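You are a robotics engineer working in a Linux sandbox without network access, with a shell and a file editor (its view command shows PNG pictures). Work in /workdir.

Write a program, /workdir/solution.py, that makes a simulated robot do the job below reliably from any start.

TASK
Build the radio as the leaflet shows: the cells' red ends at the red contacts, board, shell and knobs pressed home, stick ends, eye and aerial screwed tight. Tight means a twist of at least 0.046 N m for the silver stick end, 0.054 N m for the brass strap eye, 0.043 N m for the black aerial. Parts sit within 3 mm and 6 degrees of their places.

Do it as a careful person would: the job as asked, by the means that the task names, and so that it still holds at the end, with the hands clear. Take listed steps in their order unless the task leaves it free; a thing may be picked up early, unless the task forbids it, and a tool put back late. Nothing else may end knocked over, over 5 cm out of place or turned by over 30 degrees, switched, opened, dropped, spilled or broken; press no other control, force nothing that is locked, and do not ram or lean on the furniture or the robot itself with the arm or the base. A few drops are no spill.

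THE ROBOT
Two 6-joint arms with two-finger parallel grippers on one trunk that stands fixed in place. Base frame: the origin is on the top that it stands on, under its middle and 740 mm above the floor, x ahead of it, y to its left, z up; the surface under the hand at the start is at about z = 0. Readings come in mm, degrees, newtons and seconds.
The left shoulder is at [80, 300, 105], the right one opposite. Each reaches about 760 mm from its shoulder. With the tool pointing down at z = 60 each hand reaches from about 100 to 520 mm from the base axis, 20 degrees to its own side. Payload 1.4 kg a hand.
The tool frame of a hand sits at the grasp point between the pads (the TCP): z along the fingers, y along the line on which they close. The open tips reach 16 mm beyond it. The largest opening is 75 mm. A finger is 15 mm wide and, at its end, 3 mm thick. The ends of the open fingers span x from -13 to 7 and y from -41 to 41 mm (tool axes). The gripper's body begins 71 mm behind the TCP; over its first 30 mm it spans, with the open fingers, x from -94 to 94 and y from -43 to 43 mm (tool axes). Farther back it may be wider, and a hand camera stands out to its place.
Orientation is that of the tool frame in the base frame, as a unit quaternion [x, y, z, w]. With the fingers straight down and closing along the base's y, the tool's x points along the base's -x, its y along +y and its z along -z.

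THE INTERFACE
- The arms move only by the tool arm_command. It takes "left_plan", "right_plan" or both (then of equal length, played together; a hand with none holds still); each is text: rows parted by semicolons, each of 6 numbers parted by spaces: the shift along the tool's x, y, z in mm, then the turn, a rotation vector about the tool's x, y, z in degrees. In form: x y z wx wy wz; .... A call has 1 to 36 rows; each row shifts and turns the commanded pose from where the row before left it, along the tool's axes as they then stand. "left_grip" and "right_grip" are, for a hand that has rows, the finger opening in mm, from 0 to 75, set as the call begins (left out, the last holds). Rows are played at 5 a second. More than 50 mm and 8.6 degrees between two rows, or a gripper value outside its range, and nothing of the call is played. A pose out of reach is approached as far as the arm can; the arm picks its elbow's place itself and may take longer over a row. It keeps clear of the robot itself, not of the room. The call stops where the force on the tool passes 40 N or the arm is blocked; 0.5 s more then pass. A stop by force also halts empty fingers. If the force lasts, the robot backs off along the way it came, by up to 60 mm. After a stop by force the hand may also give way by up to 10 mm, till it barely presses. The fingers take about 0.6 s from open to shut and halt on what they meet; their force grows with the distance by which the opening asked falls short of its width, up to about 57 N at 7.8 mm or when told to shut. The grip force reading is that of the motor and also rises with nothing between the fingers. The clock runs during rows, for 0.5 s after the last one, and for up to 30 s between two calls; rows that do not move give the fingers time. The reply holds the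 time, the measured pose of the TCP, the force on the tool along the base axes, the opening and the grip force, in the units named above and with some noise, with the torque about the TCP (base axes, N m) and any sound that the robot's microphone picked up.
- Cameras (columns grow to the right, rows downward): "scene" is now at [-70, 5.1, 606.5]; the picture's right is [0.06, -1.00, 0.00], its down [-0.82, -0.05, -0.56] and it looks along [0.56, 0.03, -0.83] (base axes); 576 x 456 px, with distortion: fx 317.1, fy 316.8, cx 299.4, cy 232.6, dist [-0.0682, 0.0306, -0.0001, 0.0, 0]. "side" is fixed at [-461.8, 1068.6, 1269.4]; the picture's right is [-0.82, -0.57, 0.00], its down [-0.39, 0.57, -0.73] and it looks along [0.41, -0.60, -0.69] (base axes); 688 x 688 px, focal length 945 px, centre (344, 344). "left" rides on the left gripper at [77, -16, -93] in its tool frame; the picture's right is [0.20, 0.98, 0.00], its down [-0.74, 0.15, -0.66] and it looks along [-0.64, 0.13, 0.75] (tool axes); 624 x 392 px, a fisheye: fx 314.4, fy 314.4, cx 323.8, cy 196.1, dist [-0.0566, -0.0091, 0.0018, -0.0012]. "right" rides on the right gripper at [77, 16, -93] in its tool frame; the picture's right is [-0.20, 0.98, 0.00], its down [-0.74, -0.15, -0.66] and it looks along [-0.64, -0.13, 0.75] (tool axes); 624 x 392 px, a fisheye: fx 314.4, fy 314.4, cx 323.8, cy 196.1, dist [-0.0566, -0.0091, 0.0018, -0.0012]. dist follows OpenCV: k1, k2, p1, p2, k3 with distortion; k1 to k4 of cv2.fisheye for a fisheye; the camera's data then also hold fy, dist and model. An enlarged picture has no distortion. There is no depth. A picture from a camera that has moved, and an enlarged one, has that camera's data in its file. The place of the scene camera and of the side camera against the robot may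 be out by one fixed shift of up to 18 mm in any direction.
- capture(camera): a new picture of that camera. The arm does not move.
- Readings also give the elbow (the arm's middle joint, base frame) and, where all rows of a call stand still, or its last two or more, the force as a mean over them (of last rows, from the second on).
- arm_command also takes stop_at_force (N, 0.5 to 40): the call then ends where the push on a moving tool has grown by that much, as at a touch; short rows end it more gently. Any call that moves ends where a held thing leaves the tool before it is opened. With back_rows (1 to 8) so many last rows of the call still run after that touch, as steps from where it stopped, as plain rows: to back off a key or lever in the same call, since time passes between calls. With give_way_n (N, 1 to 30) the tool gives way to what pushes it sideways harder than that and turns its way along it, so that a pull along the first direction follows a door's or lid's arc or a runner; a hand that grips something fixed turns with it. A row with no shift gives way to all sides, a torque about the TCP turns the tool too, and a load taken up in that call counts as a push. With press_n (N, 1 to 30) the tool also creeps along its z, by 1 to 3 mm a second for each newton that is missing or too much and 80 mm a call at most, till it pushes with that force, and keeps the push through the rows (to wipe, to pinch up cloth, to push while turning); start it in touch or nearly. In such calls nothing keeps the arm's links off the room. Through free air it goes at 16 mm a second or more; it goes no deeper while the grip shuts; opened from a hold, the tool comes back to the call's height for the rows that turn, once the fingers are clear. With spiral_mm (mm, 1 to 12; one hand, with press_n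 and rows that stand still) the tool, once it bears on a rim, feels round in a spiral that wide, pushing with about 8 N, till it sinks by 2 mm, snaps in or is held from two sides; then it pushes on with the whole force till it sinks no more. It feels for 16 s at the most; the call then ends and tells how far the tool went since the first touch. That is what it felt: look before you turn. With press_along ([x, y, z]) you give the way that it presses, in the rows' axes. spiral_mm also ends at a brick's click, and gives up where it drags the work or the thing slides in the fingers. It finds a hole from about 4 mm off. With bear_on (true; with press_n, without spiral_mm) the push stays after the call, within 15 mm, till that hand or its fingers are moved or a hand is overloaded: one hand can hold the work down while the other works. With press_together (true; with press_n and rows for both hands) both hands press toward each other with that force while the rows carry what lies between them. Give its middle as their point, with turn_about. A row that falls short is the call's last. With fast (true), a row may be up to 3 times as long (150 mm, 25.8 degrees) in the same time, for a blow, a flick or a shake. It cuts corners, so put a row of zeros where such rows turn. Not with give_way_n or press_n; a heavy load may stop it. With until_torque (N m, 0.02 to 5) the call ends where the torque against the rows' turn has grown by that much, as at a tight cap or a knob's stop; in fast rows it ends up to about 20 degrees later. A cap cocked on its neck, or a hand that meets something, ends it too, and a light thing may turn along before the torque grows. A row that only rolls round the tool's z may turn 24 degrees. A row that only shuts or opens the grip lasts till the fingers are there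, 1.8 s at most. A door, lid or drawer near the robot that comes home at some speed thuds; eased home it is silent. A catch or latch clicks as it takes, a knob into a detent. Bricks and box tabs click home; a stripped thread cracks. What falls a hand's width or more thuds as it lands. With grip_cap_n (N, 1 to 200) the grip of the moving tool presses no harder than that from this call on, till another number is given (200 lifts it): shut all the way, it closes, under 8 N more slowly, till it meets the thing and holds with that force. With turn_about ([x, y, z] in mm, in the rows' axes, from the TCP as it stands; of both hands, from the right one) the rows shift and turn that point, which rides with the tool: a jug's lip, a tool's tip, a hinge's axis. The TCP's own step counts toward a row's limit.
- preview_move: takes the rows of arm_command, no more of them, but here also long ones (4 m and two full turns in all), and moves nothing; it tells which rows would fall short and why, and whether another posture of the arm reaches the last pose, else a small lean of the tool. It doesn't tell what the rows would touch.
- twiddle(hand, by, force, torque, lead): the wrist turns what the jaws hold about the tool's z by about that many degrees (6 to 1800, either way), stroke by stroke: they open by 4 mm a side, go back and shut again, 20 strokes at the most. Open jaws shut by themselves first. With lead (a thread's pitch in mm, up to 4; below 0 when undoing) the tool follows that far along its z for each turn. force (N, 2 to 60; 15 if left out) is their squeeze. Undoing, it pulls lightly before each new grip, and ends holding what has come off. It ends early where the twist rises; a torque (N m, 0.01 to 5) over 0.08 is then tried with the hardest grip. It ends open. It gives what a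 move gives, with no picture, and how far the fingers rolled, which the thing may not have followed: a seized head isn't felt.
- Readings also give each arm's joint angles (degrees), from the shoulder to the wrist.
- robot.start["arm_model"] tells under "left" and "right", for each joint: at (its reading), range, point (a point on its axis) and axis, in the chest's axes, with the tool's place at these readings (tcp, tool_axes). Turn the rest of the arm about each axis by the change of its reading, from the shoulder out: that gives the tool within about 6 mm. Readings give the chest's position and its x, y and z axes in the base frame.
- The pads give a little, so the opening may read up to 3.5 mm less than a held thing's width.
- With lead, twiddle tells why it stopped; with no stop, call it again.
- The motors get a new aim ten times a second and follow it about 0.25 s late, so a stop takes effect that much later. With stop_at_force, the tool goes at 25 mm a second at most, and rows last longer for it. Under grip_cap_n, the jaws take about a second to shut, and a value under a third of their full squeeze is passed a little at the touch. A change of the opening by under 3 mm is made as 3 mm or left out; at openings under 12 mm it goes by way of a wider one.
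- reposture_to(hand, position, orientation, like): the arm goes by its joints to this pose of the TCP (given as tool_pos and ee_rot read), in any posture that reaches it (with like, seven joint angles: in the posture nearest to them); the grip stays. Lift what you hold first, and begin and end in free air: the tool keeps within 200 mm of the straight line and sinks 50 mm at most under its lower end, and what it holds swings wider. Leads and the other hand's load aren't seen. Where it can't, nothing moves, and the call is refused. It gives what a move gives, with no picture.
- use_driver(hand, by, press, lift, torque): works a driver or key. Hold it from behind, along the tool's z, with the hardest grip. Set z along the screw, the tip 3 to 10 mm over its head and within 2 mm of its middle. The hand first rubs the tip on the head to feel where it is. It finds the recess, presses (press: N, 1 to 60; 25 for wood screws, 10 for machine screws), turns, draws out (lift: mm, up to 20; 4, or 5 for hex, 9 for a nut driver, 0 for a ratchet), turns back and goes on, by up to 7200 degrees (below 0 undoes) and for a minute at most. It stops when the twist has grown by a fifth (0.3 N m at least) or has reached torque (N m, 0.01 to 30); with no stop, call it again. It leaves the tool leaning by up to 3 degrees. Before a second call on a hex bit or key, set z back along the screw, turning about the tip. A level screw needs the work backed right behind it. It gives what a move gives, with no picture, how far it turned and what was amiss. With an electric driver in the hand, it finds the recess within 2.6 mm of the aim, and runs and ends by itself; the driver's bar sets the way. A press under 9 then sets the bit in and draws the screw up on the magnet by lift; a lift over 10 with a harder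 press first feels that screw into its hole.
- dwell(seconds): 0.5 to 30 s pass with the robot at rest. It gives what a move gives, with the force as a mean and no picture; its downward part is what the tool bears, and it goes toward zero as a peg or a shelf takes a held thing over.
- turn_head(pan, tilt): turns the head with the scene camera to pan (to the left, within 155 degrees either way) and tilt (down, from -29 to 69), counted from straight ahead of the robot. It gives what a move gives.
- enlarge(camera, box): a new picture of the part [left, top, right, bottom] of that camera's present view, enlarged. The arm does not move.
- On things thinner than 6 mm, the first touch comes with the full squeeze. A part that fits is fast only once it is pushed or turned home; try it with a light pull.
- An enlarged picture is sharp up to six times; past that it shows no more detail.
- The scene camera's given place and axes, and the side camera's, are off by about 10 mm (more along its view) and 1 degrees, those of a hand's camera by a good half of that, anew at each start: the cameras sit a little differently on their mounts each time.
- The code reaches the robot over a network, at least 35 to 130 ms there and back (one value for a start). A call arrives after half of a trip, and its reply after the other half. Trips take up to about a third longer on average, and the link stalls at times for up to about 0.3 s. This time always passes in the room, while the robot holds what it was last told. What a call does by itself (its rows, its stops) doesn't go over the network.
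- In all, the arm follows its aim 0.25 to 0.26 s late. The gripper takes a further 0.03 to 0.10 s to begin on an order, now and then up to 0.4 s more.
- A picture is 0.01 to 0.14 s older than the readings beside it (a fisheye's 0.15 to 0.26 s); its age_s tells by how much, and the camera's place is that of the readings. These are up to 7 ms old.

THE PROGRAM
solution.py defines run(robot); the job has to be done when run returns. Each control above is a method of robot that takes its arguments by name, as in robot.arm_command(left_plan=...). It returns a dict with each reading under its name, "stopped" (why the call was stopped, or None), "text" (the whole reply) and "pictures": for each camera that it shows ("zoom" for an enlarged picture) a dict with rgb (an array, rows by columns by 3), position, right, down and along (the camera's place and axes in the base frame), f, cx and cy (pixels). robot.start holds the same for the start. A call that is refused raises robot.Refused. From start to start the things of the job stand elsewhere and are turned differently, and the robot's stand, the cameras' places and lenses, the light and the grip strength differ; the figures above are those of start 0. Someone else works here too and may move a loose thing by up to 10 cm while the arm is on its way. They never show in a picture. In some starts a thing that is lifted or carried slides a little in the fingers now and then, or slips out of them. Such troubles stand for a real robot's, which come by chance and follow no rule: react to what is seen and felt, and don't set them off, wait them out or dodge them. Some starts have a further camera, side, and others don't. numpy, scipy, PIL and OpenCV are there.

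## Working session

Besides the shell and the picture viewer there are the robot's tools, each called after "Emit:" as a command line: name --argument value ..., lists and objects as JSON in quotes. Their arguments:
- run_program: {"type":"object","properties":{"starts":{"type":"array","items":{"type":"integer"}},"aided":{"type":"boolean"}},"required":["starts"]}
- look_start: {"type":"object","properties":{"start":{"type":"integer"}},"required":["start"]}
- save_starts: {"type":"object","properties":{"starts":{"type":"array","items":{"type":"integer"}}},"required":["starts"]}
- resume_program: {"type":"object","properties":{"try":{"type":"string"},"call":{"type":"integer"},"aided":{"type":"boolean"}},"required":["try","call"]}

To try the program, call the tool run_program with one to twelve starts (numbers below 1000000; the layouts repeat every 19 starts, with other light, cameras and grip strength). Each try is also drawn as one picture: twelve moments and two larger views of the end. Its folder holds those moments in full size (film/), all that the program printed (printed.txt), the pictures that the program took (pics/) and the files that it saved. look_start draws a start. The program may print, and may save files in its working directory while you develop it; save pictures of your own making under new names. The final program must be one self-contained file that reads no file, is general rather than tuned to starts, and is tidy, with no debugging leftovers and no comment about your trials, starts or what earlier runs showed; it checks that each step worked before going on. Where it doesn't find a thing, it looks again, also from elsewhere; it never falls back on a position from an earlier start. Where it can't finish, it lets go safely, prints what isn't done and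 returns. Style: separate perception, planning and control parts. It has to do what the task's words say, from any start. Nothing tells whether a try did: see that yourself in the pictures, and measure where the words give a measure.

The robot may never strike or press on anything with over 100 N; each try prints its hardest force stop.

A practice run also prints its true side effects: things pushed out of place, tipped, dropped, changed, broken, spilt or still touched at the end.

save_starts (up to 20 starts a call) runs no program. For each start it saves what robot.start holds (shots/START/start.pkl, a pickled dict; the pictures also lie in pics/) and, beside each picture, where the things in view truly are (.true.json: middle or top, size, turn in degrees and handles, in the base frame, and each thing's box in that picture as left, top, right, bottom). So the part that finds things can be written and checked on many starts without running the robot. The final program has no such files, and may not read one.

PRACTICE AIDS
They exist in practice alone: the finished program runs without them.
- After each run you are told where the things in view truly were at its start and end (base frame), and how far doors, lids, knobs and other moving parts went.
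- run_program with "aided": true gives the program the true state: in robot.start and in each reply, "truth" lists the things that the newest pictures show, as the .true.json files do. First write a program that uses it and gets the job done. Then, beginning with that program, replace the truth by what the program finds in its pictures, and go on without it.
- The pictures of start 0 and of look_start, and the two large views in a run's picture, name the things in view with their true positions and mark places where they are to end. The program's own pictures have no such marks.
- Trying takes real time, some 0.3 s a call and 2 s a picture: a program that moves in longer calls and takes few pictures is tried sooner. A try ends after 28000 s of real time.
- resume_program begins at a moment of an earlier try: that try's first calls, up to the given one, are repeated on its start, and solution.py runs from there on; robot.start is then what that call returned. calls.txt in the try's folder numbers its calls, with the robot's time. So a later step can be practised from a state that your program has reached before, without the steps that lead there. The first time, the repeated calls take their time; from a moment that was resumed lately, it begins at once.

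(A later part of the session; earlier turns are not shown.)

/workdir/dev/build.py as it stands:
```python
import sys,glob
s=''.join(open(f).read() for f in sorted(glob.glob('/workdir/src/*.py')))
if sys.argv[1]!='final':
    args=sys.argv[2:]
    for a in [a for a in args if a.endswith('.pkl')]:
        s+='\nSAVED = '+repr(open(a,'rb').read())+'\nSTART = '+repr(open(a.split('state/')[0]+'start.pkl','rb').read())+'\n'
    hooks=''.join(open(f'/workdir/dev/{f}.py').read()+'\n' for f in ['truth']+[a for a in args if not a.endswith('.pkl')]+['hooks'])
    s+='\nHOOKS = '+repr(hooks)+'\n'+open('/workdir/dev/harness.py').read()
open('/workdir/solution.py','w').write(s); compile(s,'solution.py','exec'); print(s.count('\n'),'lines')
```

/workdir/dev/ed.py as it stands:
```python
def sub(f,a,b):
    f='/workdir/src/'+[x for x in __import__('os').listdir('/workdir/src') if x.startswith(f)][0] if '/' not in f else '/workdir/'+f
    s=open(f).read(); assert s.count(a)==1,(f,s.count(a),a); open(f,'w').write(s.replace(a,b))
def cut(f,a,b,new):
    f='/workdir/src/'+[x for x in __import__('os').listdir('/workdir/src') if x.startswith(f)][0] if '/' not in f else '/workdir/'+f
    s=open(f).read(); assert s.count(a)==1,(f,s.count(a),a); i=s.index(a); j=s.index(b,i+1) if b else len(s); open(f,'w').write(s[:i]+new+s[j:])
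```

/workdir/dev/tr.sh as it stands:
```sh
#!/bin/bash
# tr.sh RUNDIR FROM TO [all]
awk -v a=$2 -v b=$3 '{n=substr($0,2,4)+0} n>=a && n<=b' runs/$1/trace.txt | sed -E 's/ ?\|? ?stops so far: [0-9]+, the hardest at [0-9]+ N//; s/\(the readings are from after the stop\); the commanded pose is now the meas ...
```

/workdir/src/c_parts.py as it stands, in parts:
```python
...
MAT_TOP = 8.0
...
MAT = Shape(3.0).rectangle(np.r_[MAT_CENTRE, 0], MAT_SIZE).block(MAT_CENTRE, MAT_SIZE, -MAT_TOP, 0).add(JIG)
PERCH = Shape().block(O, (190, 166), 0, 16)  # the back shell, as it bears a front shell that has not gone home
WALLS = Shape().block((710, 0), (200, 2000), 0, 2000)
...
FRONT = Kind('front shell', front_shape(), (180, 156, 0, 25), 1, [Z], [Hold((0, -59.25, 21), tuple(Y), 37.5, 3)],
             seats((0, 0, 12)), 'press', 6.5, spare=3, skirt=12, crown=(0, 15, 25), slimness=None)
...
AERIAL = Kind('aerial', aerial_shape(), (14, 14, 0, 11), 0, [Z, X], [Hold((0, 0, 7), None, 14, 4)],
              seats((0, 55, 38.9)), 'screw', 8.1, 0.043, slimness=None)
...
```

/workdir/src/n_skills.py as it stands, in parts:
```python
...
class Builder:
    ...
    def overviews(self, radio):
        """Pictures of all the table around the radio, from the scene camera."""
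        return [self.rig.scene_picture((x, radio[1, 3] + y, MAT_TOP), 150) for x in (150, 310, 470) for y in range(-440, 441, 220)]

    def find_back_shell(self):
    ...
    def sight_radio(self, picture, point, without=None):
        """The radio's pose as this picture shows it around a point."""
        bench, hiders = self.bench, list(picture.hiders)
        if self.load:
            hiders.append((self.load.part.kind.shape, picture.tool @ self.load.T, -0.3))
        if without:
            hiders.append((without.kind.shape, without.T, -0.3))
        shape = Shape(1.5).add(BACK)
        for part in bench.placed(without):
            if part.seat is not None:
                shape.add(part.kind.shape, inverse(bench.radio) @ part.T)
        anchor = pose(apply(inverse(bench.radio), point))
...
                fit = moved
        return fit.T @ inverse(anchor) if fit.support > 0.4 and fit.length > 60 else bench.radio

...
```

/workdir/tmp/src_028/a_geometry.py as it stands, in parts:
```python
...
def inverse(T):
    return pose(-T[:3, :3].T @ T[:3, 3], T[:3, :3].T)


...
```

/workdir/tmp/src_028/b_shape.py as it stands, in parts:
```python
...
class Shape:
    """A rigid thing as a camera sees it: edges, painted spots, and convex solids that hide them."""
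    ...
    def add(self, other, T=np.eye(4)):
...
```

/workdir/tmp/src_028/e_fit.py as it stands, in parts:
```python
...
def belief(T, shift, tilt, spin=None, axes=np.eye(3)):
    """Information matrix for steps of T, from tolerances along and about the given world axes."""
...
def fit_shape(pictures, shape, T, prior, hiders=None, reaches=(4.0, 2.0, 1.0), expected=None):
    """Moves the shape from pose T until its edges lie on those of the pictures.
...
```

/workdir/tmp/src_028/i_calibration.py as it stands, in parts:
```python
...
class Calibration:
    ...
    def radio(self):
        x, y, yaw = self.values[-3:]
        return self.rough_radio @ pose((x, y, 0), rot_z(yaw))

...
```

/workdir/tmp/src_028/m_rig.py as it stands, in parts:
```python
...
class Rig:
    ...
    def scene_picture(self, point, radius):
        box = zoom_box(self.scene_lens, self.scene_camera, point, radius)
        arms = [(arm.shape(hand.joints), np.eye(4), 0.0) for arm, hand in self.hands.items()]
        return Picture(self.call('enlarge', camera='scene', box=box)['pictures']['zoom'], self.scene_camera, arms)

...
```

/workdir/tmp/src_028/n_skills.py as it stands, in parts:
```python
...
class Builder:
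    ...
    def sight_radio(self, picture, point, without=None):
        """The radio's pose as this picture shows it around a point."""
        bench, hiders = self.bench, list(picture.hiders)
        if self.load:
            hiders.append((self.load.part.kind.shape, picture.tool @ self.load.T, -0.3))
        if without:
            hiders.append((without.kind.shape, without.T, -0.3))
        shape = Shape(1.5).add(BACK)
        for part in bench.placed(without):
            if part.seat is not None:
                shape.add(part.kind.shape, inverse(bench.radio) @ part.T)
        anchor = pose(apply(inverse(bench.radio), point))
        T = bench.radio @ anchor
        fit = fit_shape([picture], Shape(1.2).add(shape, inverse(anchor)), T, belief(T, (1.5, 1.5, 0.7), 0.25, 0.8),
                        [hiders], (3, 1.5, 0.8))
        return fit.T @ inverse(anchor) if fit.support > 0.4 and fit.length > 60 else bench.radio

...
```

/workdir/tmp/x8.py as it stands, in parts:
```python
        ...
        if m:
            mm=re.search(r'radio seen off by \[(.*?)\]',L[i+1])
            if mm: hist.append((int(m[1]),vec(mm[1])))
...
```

```bash
cd /workdir; export PYTHONPATH=$PYTHONPATH:/workdir/dev OMP_NUM_THREADS=1 OPENBLAS_NUM_THREADS=1; grep -c "slimness" src/c_parts.py src/f_find.py; cat > tmp/e2.py <<'EOF'
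from ed import *
sub('n_',"""        T = bench.radio @ anchor
        fit = fit_shape([picture], Shape(1.2).add(shape, inverse(anchor)), T, belief(T, (1.5, 1.5, 0.7), 0.25, 0.8),
                        [hiders], (3, 1.5, 0.8))
        return""","""        shape, T = Shape(1.2).add(shape, inverse(anchor)), bench.radio @ anchor
        fit = fit_shape([picture], shape, T, belief(T, (1.5, 1.5, 0.7), 0.25, 0.8), [hiders], (3, 1.5, 0.8))
        if fit.support < 0.55:
            moved = fit_shape([picture], shape, T, belief(T, 4, 1.5, 2), [hiders], (7, 4, 2, 1, 0.8))
            if moved.support > max(0.55, fit.support + 0.1) and moved.length > 300:
                fit = moved
        return""")
EOF
python tmp/e2.py; sed -n '/def sight_radio/,/def sight_load/p' src/n_skills.py; W=130 dev/tr.sh 028_start150 440 515 all | grep -v "held " | sed 's/radio seen off by/R/; s/front shell//; s/arm_com//; s/ w [0-9. ]*$//' | cut -c1-120 | head -110
```

```text
src/c_parts.py:7
src/f_find.py:2
    def sight_radio(self, picture, point, without=None):
        """The radio's pose as this picture shows it around a point."""
        bench, hiders = self.bench, list(picture.hiders)
        if self.load:
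            hiders.append((self.load.part.kind.shape, picture.tool @ self.load.T, -0.3))
        if without:
            hiders.append((without.kind.shape, without.T, -0.3))
        shape = Shape(1.5).add(BACK)
        for part in bench.placed(without):
            if part.seat is not None:
                shape.add(part.kind.shape, inverse(bench.radio) @ part.T)
        anchor = pose(apply(inverse(bench.radio), point))
        shape, T = Shape(1.2).add(shape, inverse(anchor)), bench.radio @ anchor
        fit = fit_shape([picture], shape, T, belief(T, (1.5, 1.5, 0.7), 0.25, 0.8), [hiders], (3, 1.5, 0.8))
        if fit.support < 0.55:
            moved = fit_shape([picture], shape, T, belief(T, 4, 1.5, 2), [hiders], (7, 4, 2, 1, 0.8))
            if moved.support > max(0.55, fit.support + 0.1) and moved.length > 300:
                fit = moved
        return fit.T @ inverse(anchor) if fit.support > 0.4 and fit.length > 60 else bench.radio

    def sight_load(self, seat):
[ 440 755.0] . l  1 {'grip_cap_n': 45.0, 'left_grip': 0.0} [217.93 370.84 43.78] F [-1.9, -1.9, 0.5]
[ 442 756.9] . l  4 [218.27 370.98 65.01] F [-2.0, 0.3, -2.7]
[ 442 756.9] insert 0
[ 442 756.9] carry_over 0
[ 443 760.7] . l  15 [255.07 138.11 95.75] F [-1.1, 1.1, 0.1]
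[ 443 760.7] aim 0
[ 444 760.7] R [ 1.33 -0.01 0. ] [ 0.01 -0. 0.25] 
[ 444 760.7] MISS  [-1.82 1.34 41.83] [-0.19 -0.55 0.05]
[ 445 763.4] . l  7 {'stop_at_force': 15} [258.2 136.59 73.98] F [0.1, 0.0, -0.5]
[ 446 763.4] R [2.61 0. 0. ] [ 0.01 -0. 0.09] 
[ 446 763.4] MISS  [-0.9 -0.73 19.73] [ 0.23 -0.18 0.16]
[ 447 765.6] . l  5 {'stop_at_force': 15} [258.45 137.66 64.45] F [1.0, -2.0, -0.6]
[ 448 765.6] R [2.24 0.16 0.51] [ 0.05 -0. 0.04] 
[ 448 765.6] MISS  [-0.73 -0.33 9.02] [ 0.29 0.2 -0.09]
[ 449 767.3] . l  2 [258.74 137.66 64.55] F [-0.1, -1.9, -0.3]
[ 450 768.3] . l  2 [258.85 137.45 64.16] F [-3.4, 2.3, -1.8]
[ 451 769.3] . l  2 [258.92 137.15 64.23] F [-2.4, 1.9, -2.9]
[ 452 770.4] . l  2 [259.21 137.65 64.14] F [-2.4, 0.1, -2.6]
[ 453 771.4] . l  2 [259.1 137.77 63.61] F [-0.6, -2.4, -1.5]
[ 454 772.4] . l  2 [259.19 137.86 63.51] F [-2.8, -0.2, -2.0]
[ 455 773.4] . l  2 [259.38 137.86 63.6 ] F [-3.7, 1.3, -2.3]
[ 456 774.5] . l  2 [259.48 137.86 63.6 ] F [-4.6, 1.4, -3.0]
[ 457 775.5] . l  2 [259.77 137.85 63.5 ] F [-4.3, 0.8, -1.3]
[ 458 775.5] R [1.68 1.06 0.31] [ 0.04 0.23 -1.34] 
[ 458 775.5] MISS  [ 0.74 -1.16 7.59] [-0.97 0.81 1.84]
[ 459 777.2] . l  2 [259.66 139.03 64.53] F [-5.3, 1.0, -2.1]
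[ 460 778.2] . l  2 [259.47 140.13 65.34] F [-1.1, -1.2, -1.3]
[ 461 779.3] . l  2 [259.17 140.83 65.56] F [-3.3, -0.1, -3.8]
[ 462 779.3] R [-1.11 1.09 -0.23] [-0.02 -0.07 -1.34] 
[ 462 779.3] MISS  [2.47 0.03 9.41] [-0.47 1.48 -0.03]
[ 463 780.9] . l  2 [258.39 139.95 65.75] F [0.0, -0.3, -2.9]
[ 464 782.0] . l  2 [257.72 138.39 65.62] F [0.7, 0.1, -1.1]
[ 465 783.0] . l  2 [257.53 137.6 65.8 ] F [1.2, -1.3, -1.3]
[ 466 783.0] R [ 2.52 -0.09 -0.53] [-0.1 0. -0.51] 
[ 466 783.0] MISS  [-1.53 -1.11 10.64] [-0.44 0.83 -1.03]
[ 467 784.6] . l  2 [259.27 138.07 64.9 ] F [-1.3, -2.4, 0.2]
[ 468 785.7] . l  2 [259.77 137.66 64.2 ] F [-2.1, -0.2, 0.5]
[ 469 786.7] . l  2 [259.97 137.75 63.81] F [-5.3, 0.1, -1.0]
[ 470 787.8] . l  2 [260.07 137.75 63.81] F [-4.1, 1.1, -1.6]
[ 471 787.8] R [-0.05 -1.14 -1.11] [ 0.08 -0.17 -0.1 ] 
[ 471 787.8] MISS  [2.74 0.37 9.21] [-0.48 0.92 -0.03]
[ 472 789.4] . l  2 [259.3 136.77 63.8 ] F [-2.1, 1.8, -3.0]
[ 473 790.5] . l  2 [258.72 134.81 63.77] F [-1.7, -0.7, -0.7]
[ 474 791.5] . l  2 [258.82 134.6 63.97] F [-2.2, 2.2, -2.3]
[ 475 792.5] . l  2 [258.63 134.51 64.07] F [-1.2, 2.0, -2.8]
[ 476 793.5] . l  2 [258.63 134.41 64.07] F [-0.2, 1.7, -2.2]
[ 477 794.5] . l  2 [258.35 134.52 64.08] F [0.9, 0.0, 0.2]
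[ 478 795.5] . l  2 [258.35 134.52 64.08] F [1.3, 0.1, 0.2]
[ 479 796.6] . l  2 [258.26 134.12 64.08] F [-0.1, 1.1, -0.3]
[ 480 797.6] . l  2 [258.27 134.12 63.98] F [0.7, 1.8, -0.8]
[ 481 798.6] . l  2 [257.88 134.14 63.57] F [1.9, 0.8, -0.5]
[ 482 798.6] R [-0.67 -0.1 -0.25] [-0.11 -0.06 -0.96] 
[ 482 798.6] MISS  [ 2.81 -3.14 9.66] [ 0.16 -0.6 0.52]
[ 483 800.3] . l  2 [257.98 134.53 63.88] F [0.2, -0.5, -2.2]
[ 484 801.3] . l  2 [257.69 134.43 64.08] F [-0.2, 1.1, -3.3]
[ 485 802.4] . l  2 [257.11 134.82 64.41] F [-2.1, 2.4, -2.2]
[ 486 803.4] . l  2 [257.01 134.92 64.51] F [1.0, 0.6, -1.2]
[ 487 804.5] . l  2 [257. 135.92 64.71] F [1.0, -2.0, -1.7]
[ 488 804.5] R [1.94 0.26 0.15] [-0.03 0.25 -0.43] 
[ 488 804.5] MISS  [-1.17 -2.36 10.19] [ 0.26 -0.26 -0.47]
[ 489 806.1] . l  2 [258.08 136.89 64.54] F [0.4, -0.8, -0.4]
[ 490 807.1] . l  2 [258.46 138.37 64.85] F [-1.7, 0.1, -2.4]
[ 491 808.1] . l  2 [258.75 138.27 64.45] F [-1.2, -1.7, -1.4]
[ 492 809.2] . l  2 [258.95 138.06 64.77] F [-3.9, 1.7, -2.5]
[ 493 810.2] . l  2 [258.93 138.27 64.14] F [-0.2, -2.5, -0.6]
[ 494 811.2] . l  2 [258.93 138.27 64.14] F [-0.2, -1.9, -1.0]
[ 495 812.2] . l  2 [259.2 138.67 63.93] F [-0.6, -2.7, -1.3]
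[ 496 813.2] . l  2 [259.2 138.57 63.93] F [-2.1, -0.1, -1.8]
[ 497 814.3] . l  2 [259.4 138.46 64.03] F [-3.6, 0.7, -2.1]
[ 498 814.3] R [ 0.07 -0.9 0.55] [-0.04 0.19 -0.65] 
[ 498 814.3] MISS  [2.02 0.52 7.98] [-0.54 0.67 0.03]
[ 499 815.9] . l  2 [258.82 137.18 64.31] F [-1.7, 0.3, -2.6]
[ 500 816.9] . l  2 [258.34 135.32 63.67] F [0.5, 0.6, -2.0]
[ 501 817.9] . l  2 [258.26 135.82 63.8 ] F [0.4, -0.7, 0.1]
[ 502 819.0] . l  2 [258.07 135.42 63.9 ] F [-0.6, 2.2, -2.9]
[ 503 820.1] . l  2 [258.07 135.42 64. ] F [0.4, 1.7, -2.6]
[ 504 821.1] . l  2 [257.87 135.33 64.09] F [2.1, -0.2, -0.7]
[ 505 822.1] . l  2 [257.87 135.33 64.09] F [1.5, 0.2, -1.4]
[ 506 823.2] . l  2 [257.88 135.33 64.09] F [1.8, -0.1, -0.9]
[ 507 823.2] R [-0.69 -0.38 1.33] [-0.17 0.17 -1.25] 
[ 507 823.2] MISS  [ 2.64 -2.07 8.24] [-0.07 -0.29 0.4 ]
[ 508 824.9] . l  2 [257.6 135.22 64.71] F [-1.1, 2.6, -2.8]
[ 509 825.9] . l  2 [257.5 135.61 64.52] F [-2.2, 1.9, -3.4]
[ 510 827.0] . l  2 [257.21 135.92 64.42] F [1.5, -0.8, -1.6]
[ 511 828.0] . l  2 [257.2 136.02 64.42] F [1.7, -0.6, -2.0]
[ 512 829.0] . l  2 [256.82 136.11 64.84] F [0.5, 1.3, -0.7]
[ 513 829.0] R [ 1.97 -0.72 -0.69] [-0.06 0.18 -1.31] 
[ 513 829.0] MISS  [-1.16 -0.97 10.87] [ 0.59 -0.04 0.05]
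[ 514 830.6] . l  2 [257.81 137.3 63.26] F [-0.1, 0.6, -0.9]
[ 515 831.6] . l  2 [258.2 137.4 62.78] F [-3.2, 1.7, -1.7]
```

```bash
cd /workdir; grep -n "SETBACK" runs/028_start139/trace.txt | cut -c1-140 | head; n=$(grep "does not go into its guides" runs/028_start139/trace.txt | head -1 | cut -c2-5); W=130 dev/tr.sh 028_start139 $((n-175)) $n all | grep -B2 -A7 "enter$" | grep "MISS\|enter\|held" | awk '/enter/{print p; getline; h=$0; getline; print h; print $0; next}{p=$0}' | cut -c1-130 | head -40
```

```text
466:[ 325  579.2]  SETBACK take the left arm stopped short: stopped in row 4 (left hand): the held thing left the tool; the commanded pose i
470:[ 326  580.0]  SETBACK recover the switch has slipped out
903:[ 623  897.2]   SETBACK aim the front shell does not come to rest over its seat
904:[ 623  897.2]  SETBACK insert the front shell does not come to rest over its seat
1386:[ 903 1263.4]  SETBACK insert the knob does not go into its guides
1611:[1041 1496.2]  SETBACK set_down the right arm stopped short: stopped in row 17 (right hand): the held thing left the tool; the commande
1615:[1042 1497.0]  SETBACK recover the stick end has slipped out
[ 771 1138.1] MISS knob [ 1.14 -0.98 11.88] [-0.44 -0.17 -0. ]
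[ 775 1143.7] held knob 0.84 moved [0.01 0.02 0.01] [ 0.01 -0.05 -0. ] vs truth [ 0.1 -0.6 -1.6]
[ 775 1143.7] MISS knob [2.34 0.18 6.47] [0.5 0.9 0. ]
[ 791 1156.6] MISS knob [ 2.03 -2.06 10.12] [-0.07 0.16 -0. ]
[ 795 1162.1] held knob 0.84 moved [-0.01 -0.02 0.02] [-0.03 0. 0. ] vs truth [ 0.4 -0.8 -1.3]
[ 795 1162.1] MISS knob [ 1.98 -1.93 6.17] [0.84 1.14 0. ]
[ 809 1173.3] MISS knob [ 1.81 -1.84 10.05] [0.15 0.54 0. ]
[ 813 1178.9] held knob 0.84 moved [ 0.01 0.03 -0. ] [ 0.01 -0. -0. ] vs truth [ 0.9 -1.2 -1.9]
[ 813 1178.9] MISS knob [ 0.11 -0.09 6.98] [1.46 2.13 0.01]
[ 834 1196.4] MISS knob [ 2.75 -1.18 9.87] [-0.06 0.01 -0. ]
[ 838 1201.7] held knob 0.85 moved [0. 0.01 0.02] [-0.05 -0.02 0. ] vs truth [ 0.6 -0.8 -1.9]
[ 838 1201.7] MISS knob [ 1.11 -0.15 6.78] [0.9 1.29 0.01]
[ 852 1212.9] MISS knob [ 2.3 -2.55 9.51] [0.16 0.6 0. ]
[ 856 1218.1] held knob 0.84 moved [-0.02 -0.07 0.03] [-0.04 0.06 0. ] vs truth [ 0.3 -0.9 -2.6]
[ 856 1218.1] MISS knob [ 2.25 -2.73 7.35] [0.59 1.25 0.01]
[ 865 1225.5] MISS knob [ 2.5 -1.21 8.98] [0.57 0.86 0. ]
[ 869 1230.4] held knob 0.84 moved [-0.01 -0.04 0.04] [-0.09 0.02 0. ] vs truth [ 1.1 -0.3 -1.6]
[ 869 1230.4] MISS knob [ 1.69 -0.36 6.86] [1.12 1.63 0.01]
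[ 883 1242.3] MISS knob [ 0.49 -2.49 9.61] [0.91 1.3 0.01]
[ 887 1247.6] held knob 0.84 moved [-0. -0.02 0.04] [-0.05 0.04 0. ] vs truth [ 0.9 0.2 -1.9]
[ 887 1247.6] MISS knob [ 0.38 -2.83 6.53] [1.52 1.85 0.01]
[ 898 1256.6] MISS knob [ 3.73 -2.07 9.81] [-0. 0.13 0. ]
[ 902 1261.8] held knob 0.85 moved [-0. -0. -0.01] [-0.02 0.02 0. ] vs truth [ 0.3 -1.1 -1.7]
[ 902 1261.8] MISS knob [ 2.05 -1.86 6.55] [0.86 1.34 0.01]
```

```bash
cd /workdir; W=170 dev/tr.sh 028_start136 362 376 | grep -v "arm_com" | head -20; W=170 dev/tr.sh 028_start136 655 680 | grep -v "arm_com" | head -24
```

```text
[ 363 585.6] held stick end 0.76 moved [0.94 0.1 0. ] [0.02 0.09 0. ] vs truth [-0.2 0.8 0. ]
[ 364 587.3] set_down 0
[ 366 590.5] held stick end 0.54 moved [-0.01 0.01 -0.03] [ 0.02 -0.17 -0. ] vs truth [-0.4 0.1 2. ]
[ 370 596.5] leg None
[ 370 596.5] make_way switch False
[ 370 596.5] SETBACK make_way no hand can get the switch to its seat
[ 370 596.5] SETBACK line_up no hand can get the switch to its seat
[ 370 596.5] FAILED switch no hand can get the switch to its seat
[ 370 596.5] recover 0
[ 371 600.2] survey
[ 655 1105.1] held knob 0.84 moved [0.01 0.02 0. ] [ 0.02 0.02 -0. ] vs truth [ 1.6 -0.5 -0.7]
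[ 655 1105.1] radio seen off by [ 0.61 0.18 -0.12] [-0.11 -0.05 0.33] 
[ 655 1105.1] MISS knob [ 1.55 0.45 11.38] [ 0.16 0.42 -0. ]
[ 657 1106.5] held knob 0.83 moved [-0. -0.01 -0.03] [ 0.07 0. -0. ] vs truth [ 1.4 -0.4 -1. ]
[ 657 1106.5] radio seen off by [ 0.36 0.33 -0.03] [-0.16 -0. 0.35] 
[ 657 1106.5] MISS knob [ 1.85 -0.71 10.61] [ 0.08 0.33 -0. ]
[ 660 1108.9] held knob 0.85 moved [0. 0.01 0. ] [ 0.01 -0.02 -0. ] vs truth [ 0.7 -0.6 -0.8]
[ 660 1108.9] radio seen off by [0.16 0.27 0.13] [-0.22 -0.01 0.33] 
[ 660 1108.9] MISS knob [ 1.06 -1. 10.89] [-0.02 0.58 -0. ]
[ 660 1108.9] enter
[ 662 1112.2] held knob 0.87 moved [0. 0. 0.01] [-0.01 -0.04 -0. ] vs truth [ 1. 0.2 -0.9]
[ 662 1112.2] radio seen off by [0.57 0.93 0.09] [-0.16 -0.02 0.46] 
[ 662 1112.2] MISS knob [-0.03 -0.77 0.66] [ 0.43 0.57 -0. ]
[ 662 1112.2] fasten 0
[ 662 1112.2] press_home
[ 666 1119.2] STEP knob 1
[ 666 1119.2] line_up knob 1
[ 666 1119.2] leg None
[ 666 1119.2] make_way knob False
[ 669 1126.9] . r dwell 2 {'seconds': 1} [ 327.81 -253.84 471.56] F [0.2, 0.1, -0.3] w 21.3 0.1 
[ 670 1126.9] SETBACK make_way the knob is not where it was
[ 670 1126.9] SETBACK line_up the knob is not where it was
[ 670 1126.9] FAILED knob the knob is not where it was
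[ 670 1126.9] recover 1
```

```bash
cd /workdir; export PYTHONPATH=$PYTHONPATH:/workdir/dev OMP_NUM_THREADS=1 OPENBLAS_NUM_THREADS=1
python dev/build.py dev; grep -n "fit_held\|sight_load\|look_at_load" dev/fake.py | cut -c1-200; (timeout 500 python dev/fake.py 1 > tmp/fake1.txt 2>&1 &) ; cat src/a_geometry.py | head -30; sed -n 1,20p src/f_find.py; awk 'length>130{print FILENAME": "FNR" "length}' src/*.py; python -m pyflakes --version 2>/dev/null
```

```text
3029 lines
37:fit_resting=lambda p,k,T,*a: Sighting(T,.9);  locate=lambda *a: Sighting(np.eye(4),0.); fit_held=lambda p,k,T,*a: Sighting(T,.9)
"""Builds the kit radio with two arms.

Parts of this file:
  geometry    poses and rotations
  shapes      what the kit's parts and the fingers look like
  perception  cameras, fitting shapes to pictures, finding parts
  arms        kinematics and the correction of the readings by sight
  planning    grasps, views, free places and paths
  control     moves and the skills made of them
  job         the leaflet's steps

Lengths are in mm, angles in degrees, forces in N. Poses are 4 x 4 matrices.
"""
import collections
import contextlib
import functools
import itertools
from dataclasses import dataclass, replace

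import cv2
import numpy as np
from scipy.spatial import ConvexHull
from scipy.spatial.transform import Rotation


class Setback(Exception):
    """A step went otherwise than planned."""


# ======================================================================


# ======================================================================
# Perception: finding a part in a picture
# ======================================================================

# Each colour as log red/green, log blue/green, the spread of these, its range of log brightness
# against the mat, and the factor by which gloss and exposure may change its saturation.
PAINTS = {
    'red': (1.02, -0.11, 0.26, -1.7, 1.0, 1.4), 'orange': (0.57, -0.92, 0.2, -1.2, 1.0, 1.45),
    'yellow': (0.16, -1.0, 0.21, -0.6, 1.5, 1.4), 'brass': (0.15, -0.79, 0.24, -1.0, 1.2, 1.3),
    'blue': (-0.66, 0.45, 0.24, -1.1, 1.0, 1.3), 'purple': (0.48, 0.71, 0.24, -1.5, 1.0, 1.4),
    'green': (-0.72, -0.38, 0.18, -1.2, 0.0, 1.1), 'screen': (-0.13, -0.21, 0.18, -0.1, 1.5, 1.0),
    'black': (-0.04, 0.00, 0.30, -4.0, -0.55, 1.0), 'silver': (-0.03, -0.02, 0.19, -0.75, 1.5, 1.0),
    'shell': (-0.04, 0.04, 0.2, -1.6, 0.1, 1.0), 'white': (0.01, -0.01, 0.15, 0.0, 1.5, 1.0),
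    'mat': (-0.35, -0.26, 0.14, -1.0, 1.0, 1.0)}
EDGE_DIRECTIONS = 8


def hue_likeness(tones, colour):
src/n_skills.py: 96 131
```

```bash
cd /workdir; export PYTHONPATH=$PYTHONPATH:/workdir/dev OMP_NUM_THREADS=1 OPENBLAS_NUM_THREADS=1; pkill -f dev/fake.py; sed -i '37s/$/; sized_up=lambda p,k,T: T/' dev/fake.py; python - <<'EOF'
from ed import *
sub('n_','''        return [self.rig.scene_picture((x, radio[1, 3] + y, MAT_TOP), 150) for x in (150, 310, 470) for y in range(-440, 441, 220)]''','''        return [self.rig.scene_picture((x, radio[1, 3] + y, MAT_TOP), 150)
                for x in (150, 310, 470) for y in range(-440, 441, 220)]''')
EOF
python dev/build.py dev; timeout 550 python dev/fake.py 1 2>&1 | tail -8 | cut -c1-200
```

```text
3030 lines
   leg left 52 False 29.4
   leg left 0 True 4.3
stick end 432 751
   leg right 52 False 29.7
   leg left 0 True 4.8
aerial 493 902
   leg left 15 True 15.5
538 1024.1999999999962
```

```bash
cd /workdir; rm -rf tmp/src_029; cp -r src tmp/src_029; df -h /workdir | tail -1
```

```text
/dev/vda        252G   14G   68G  17% /
```

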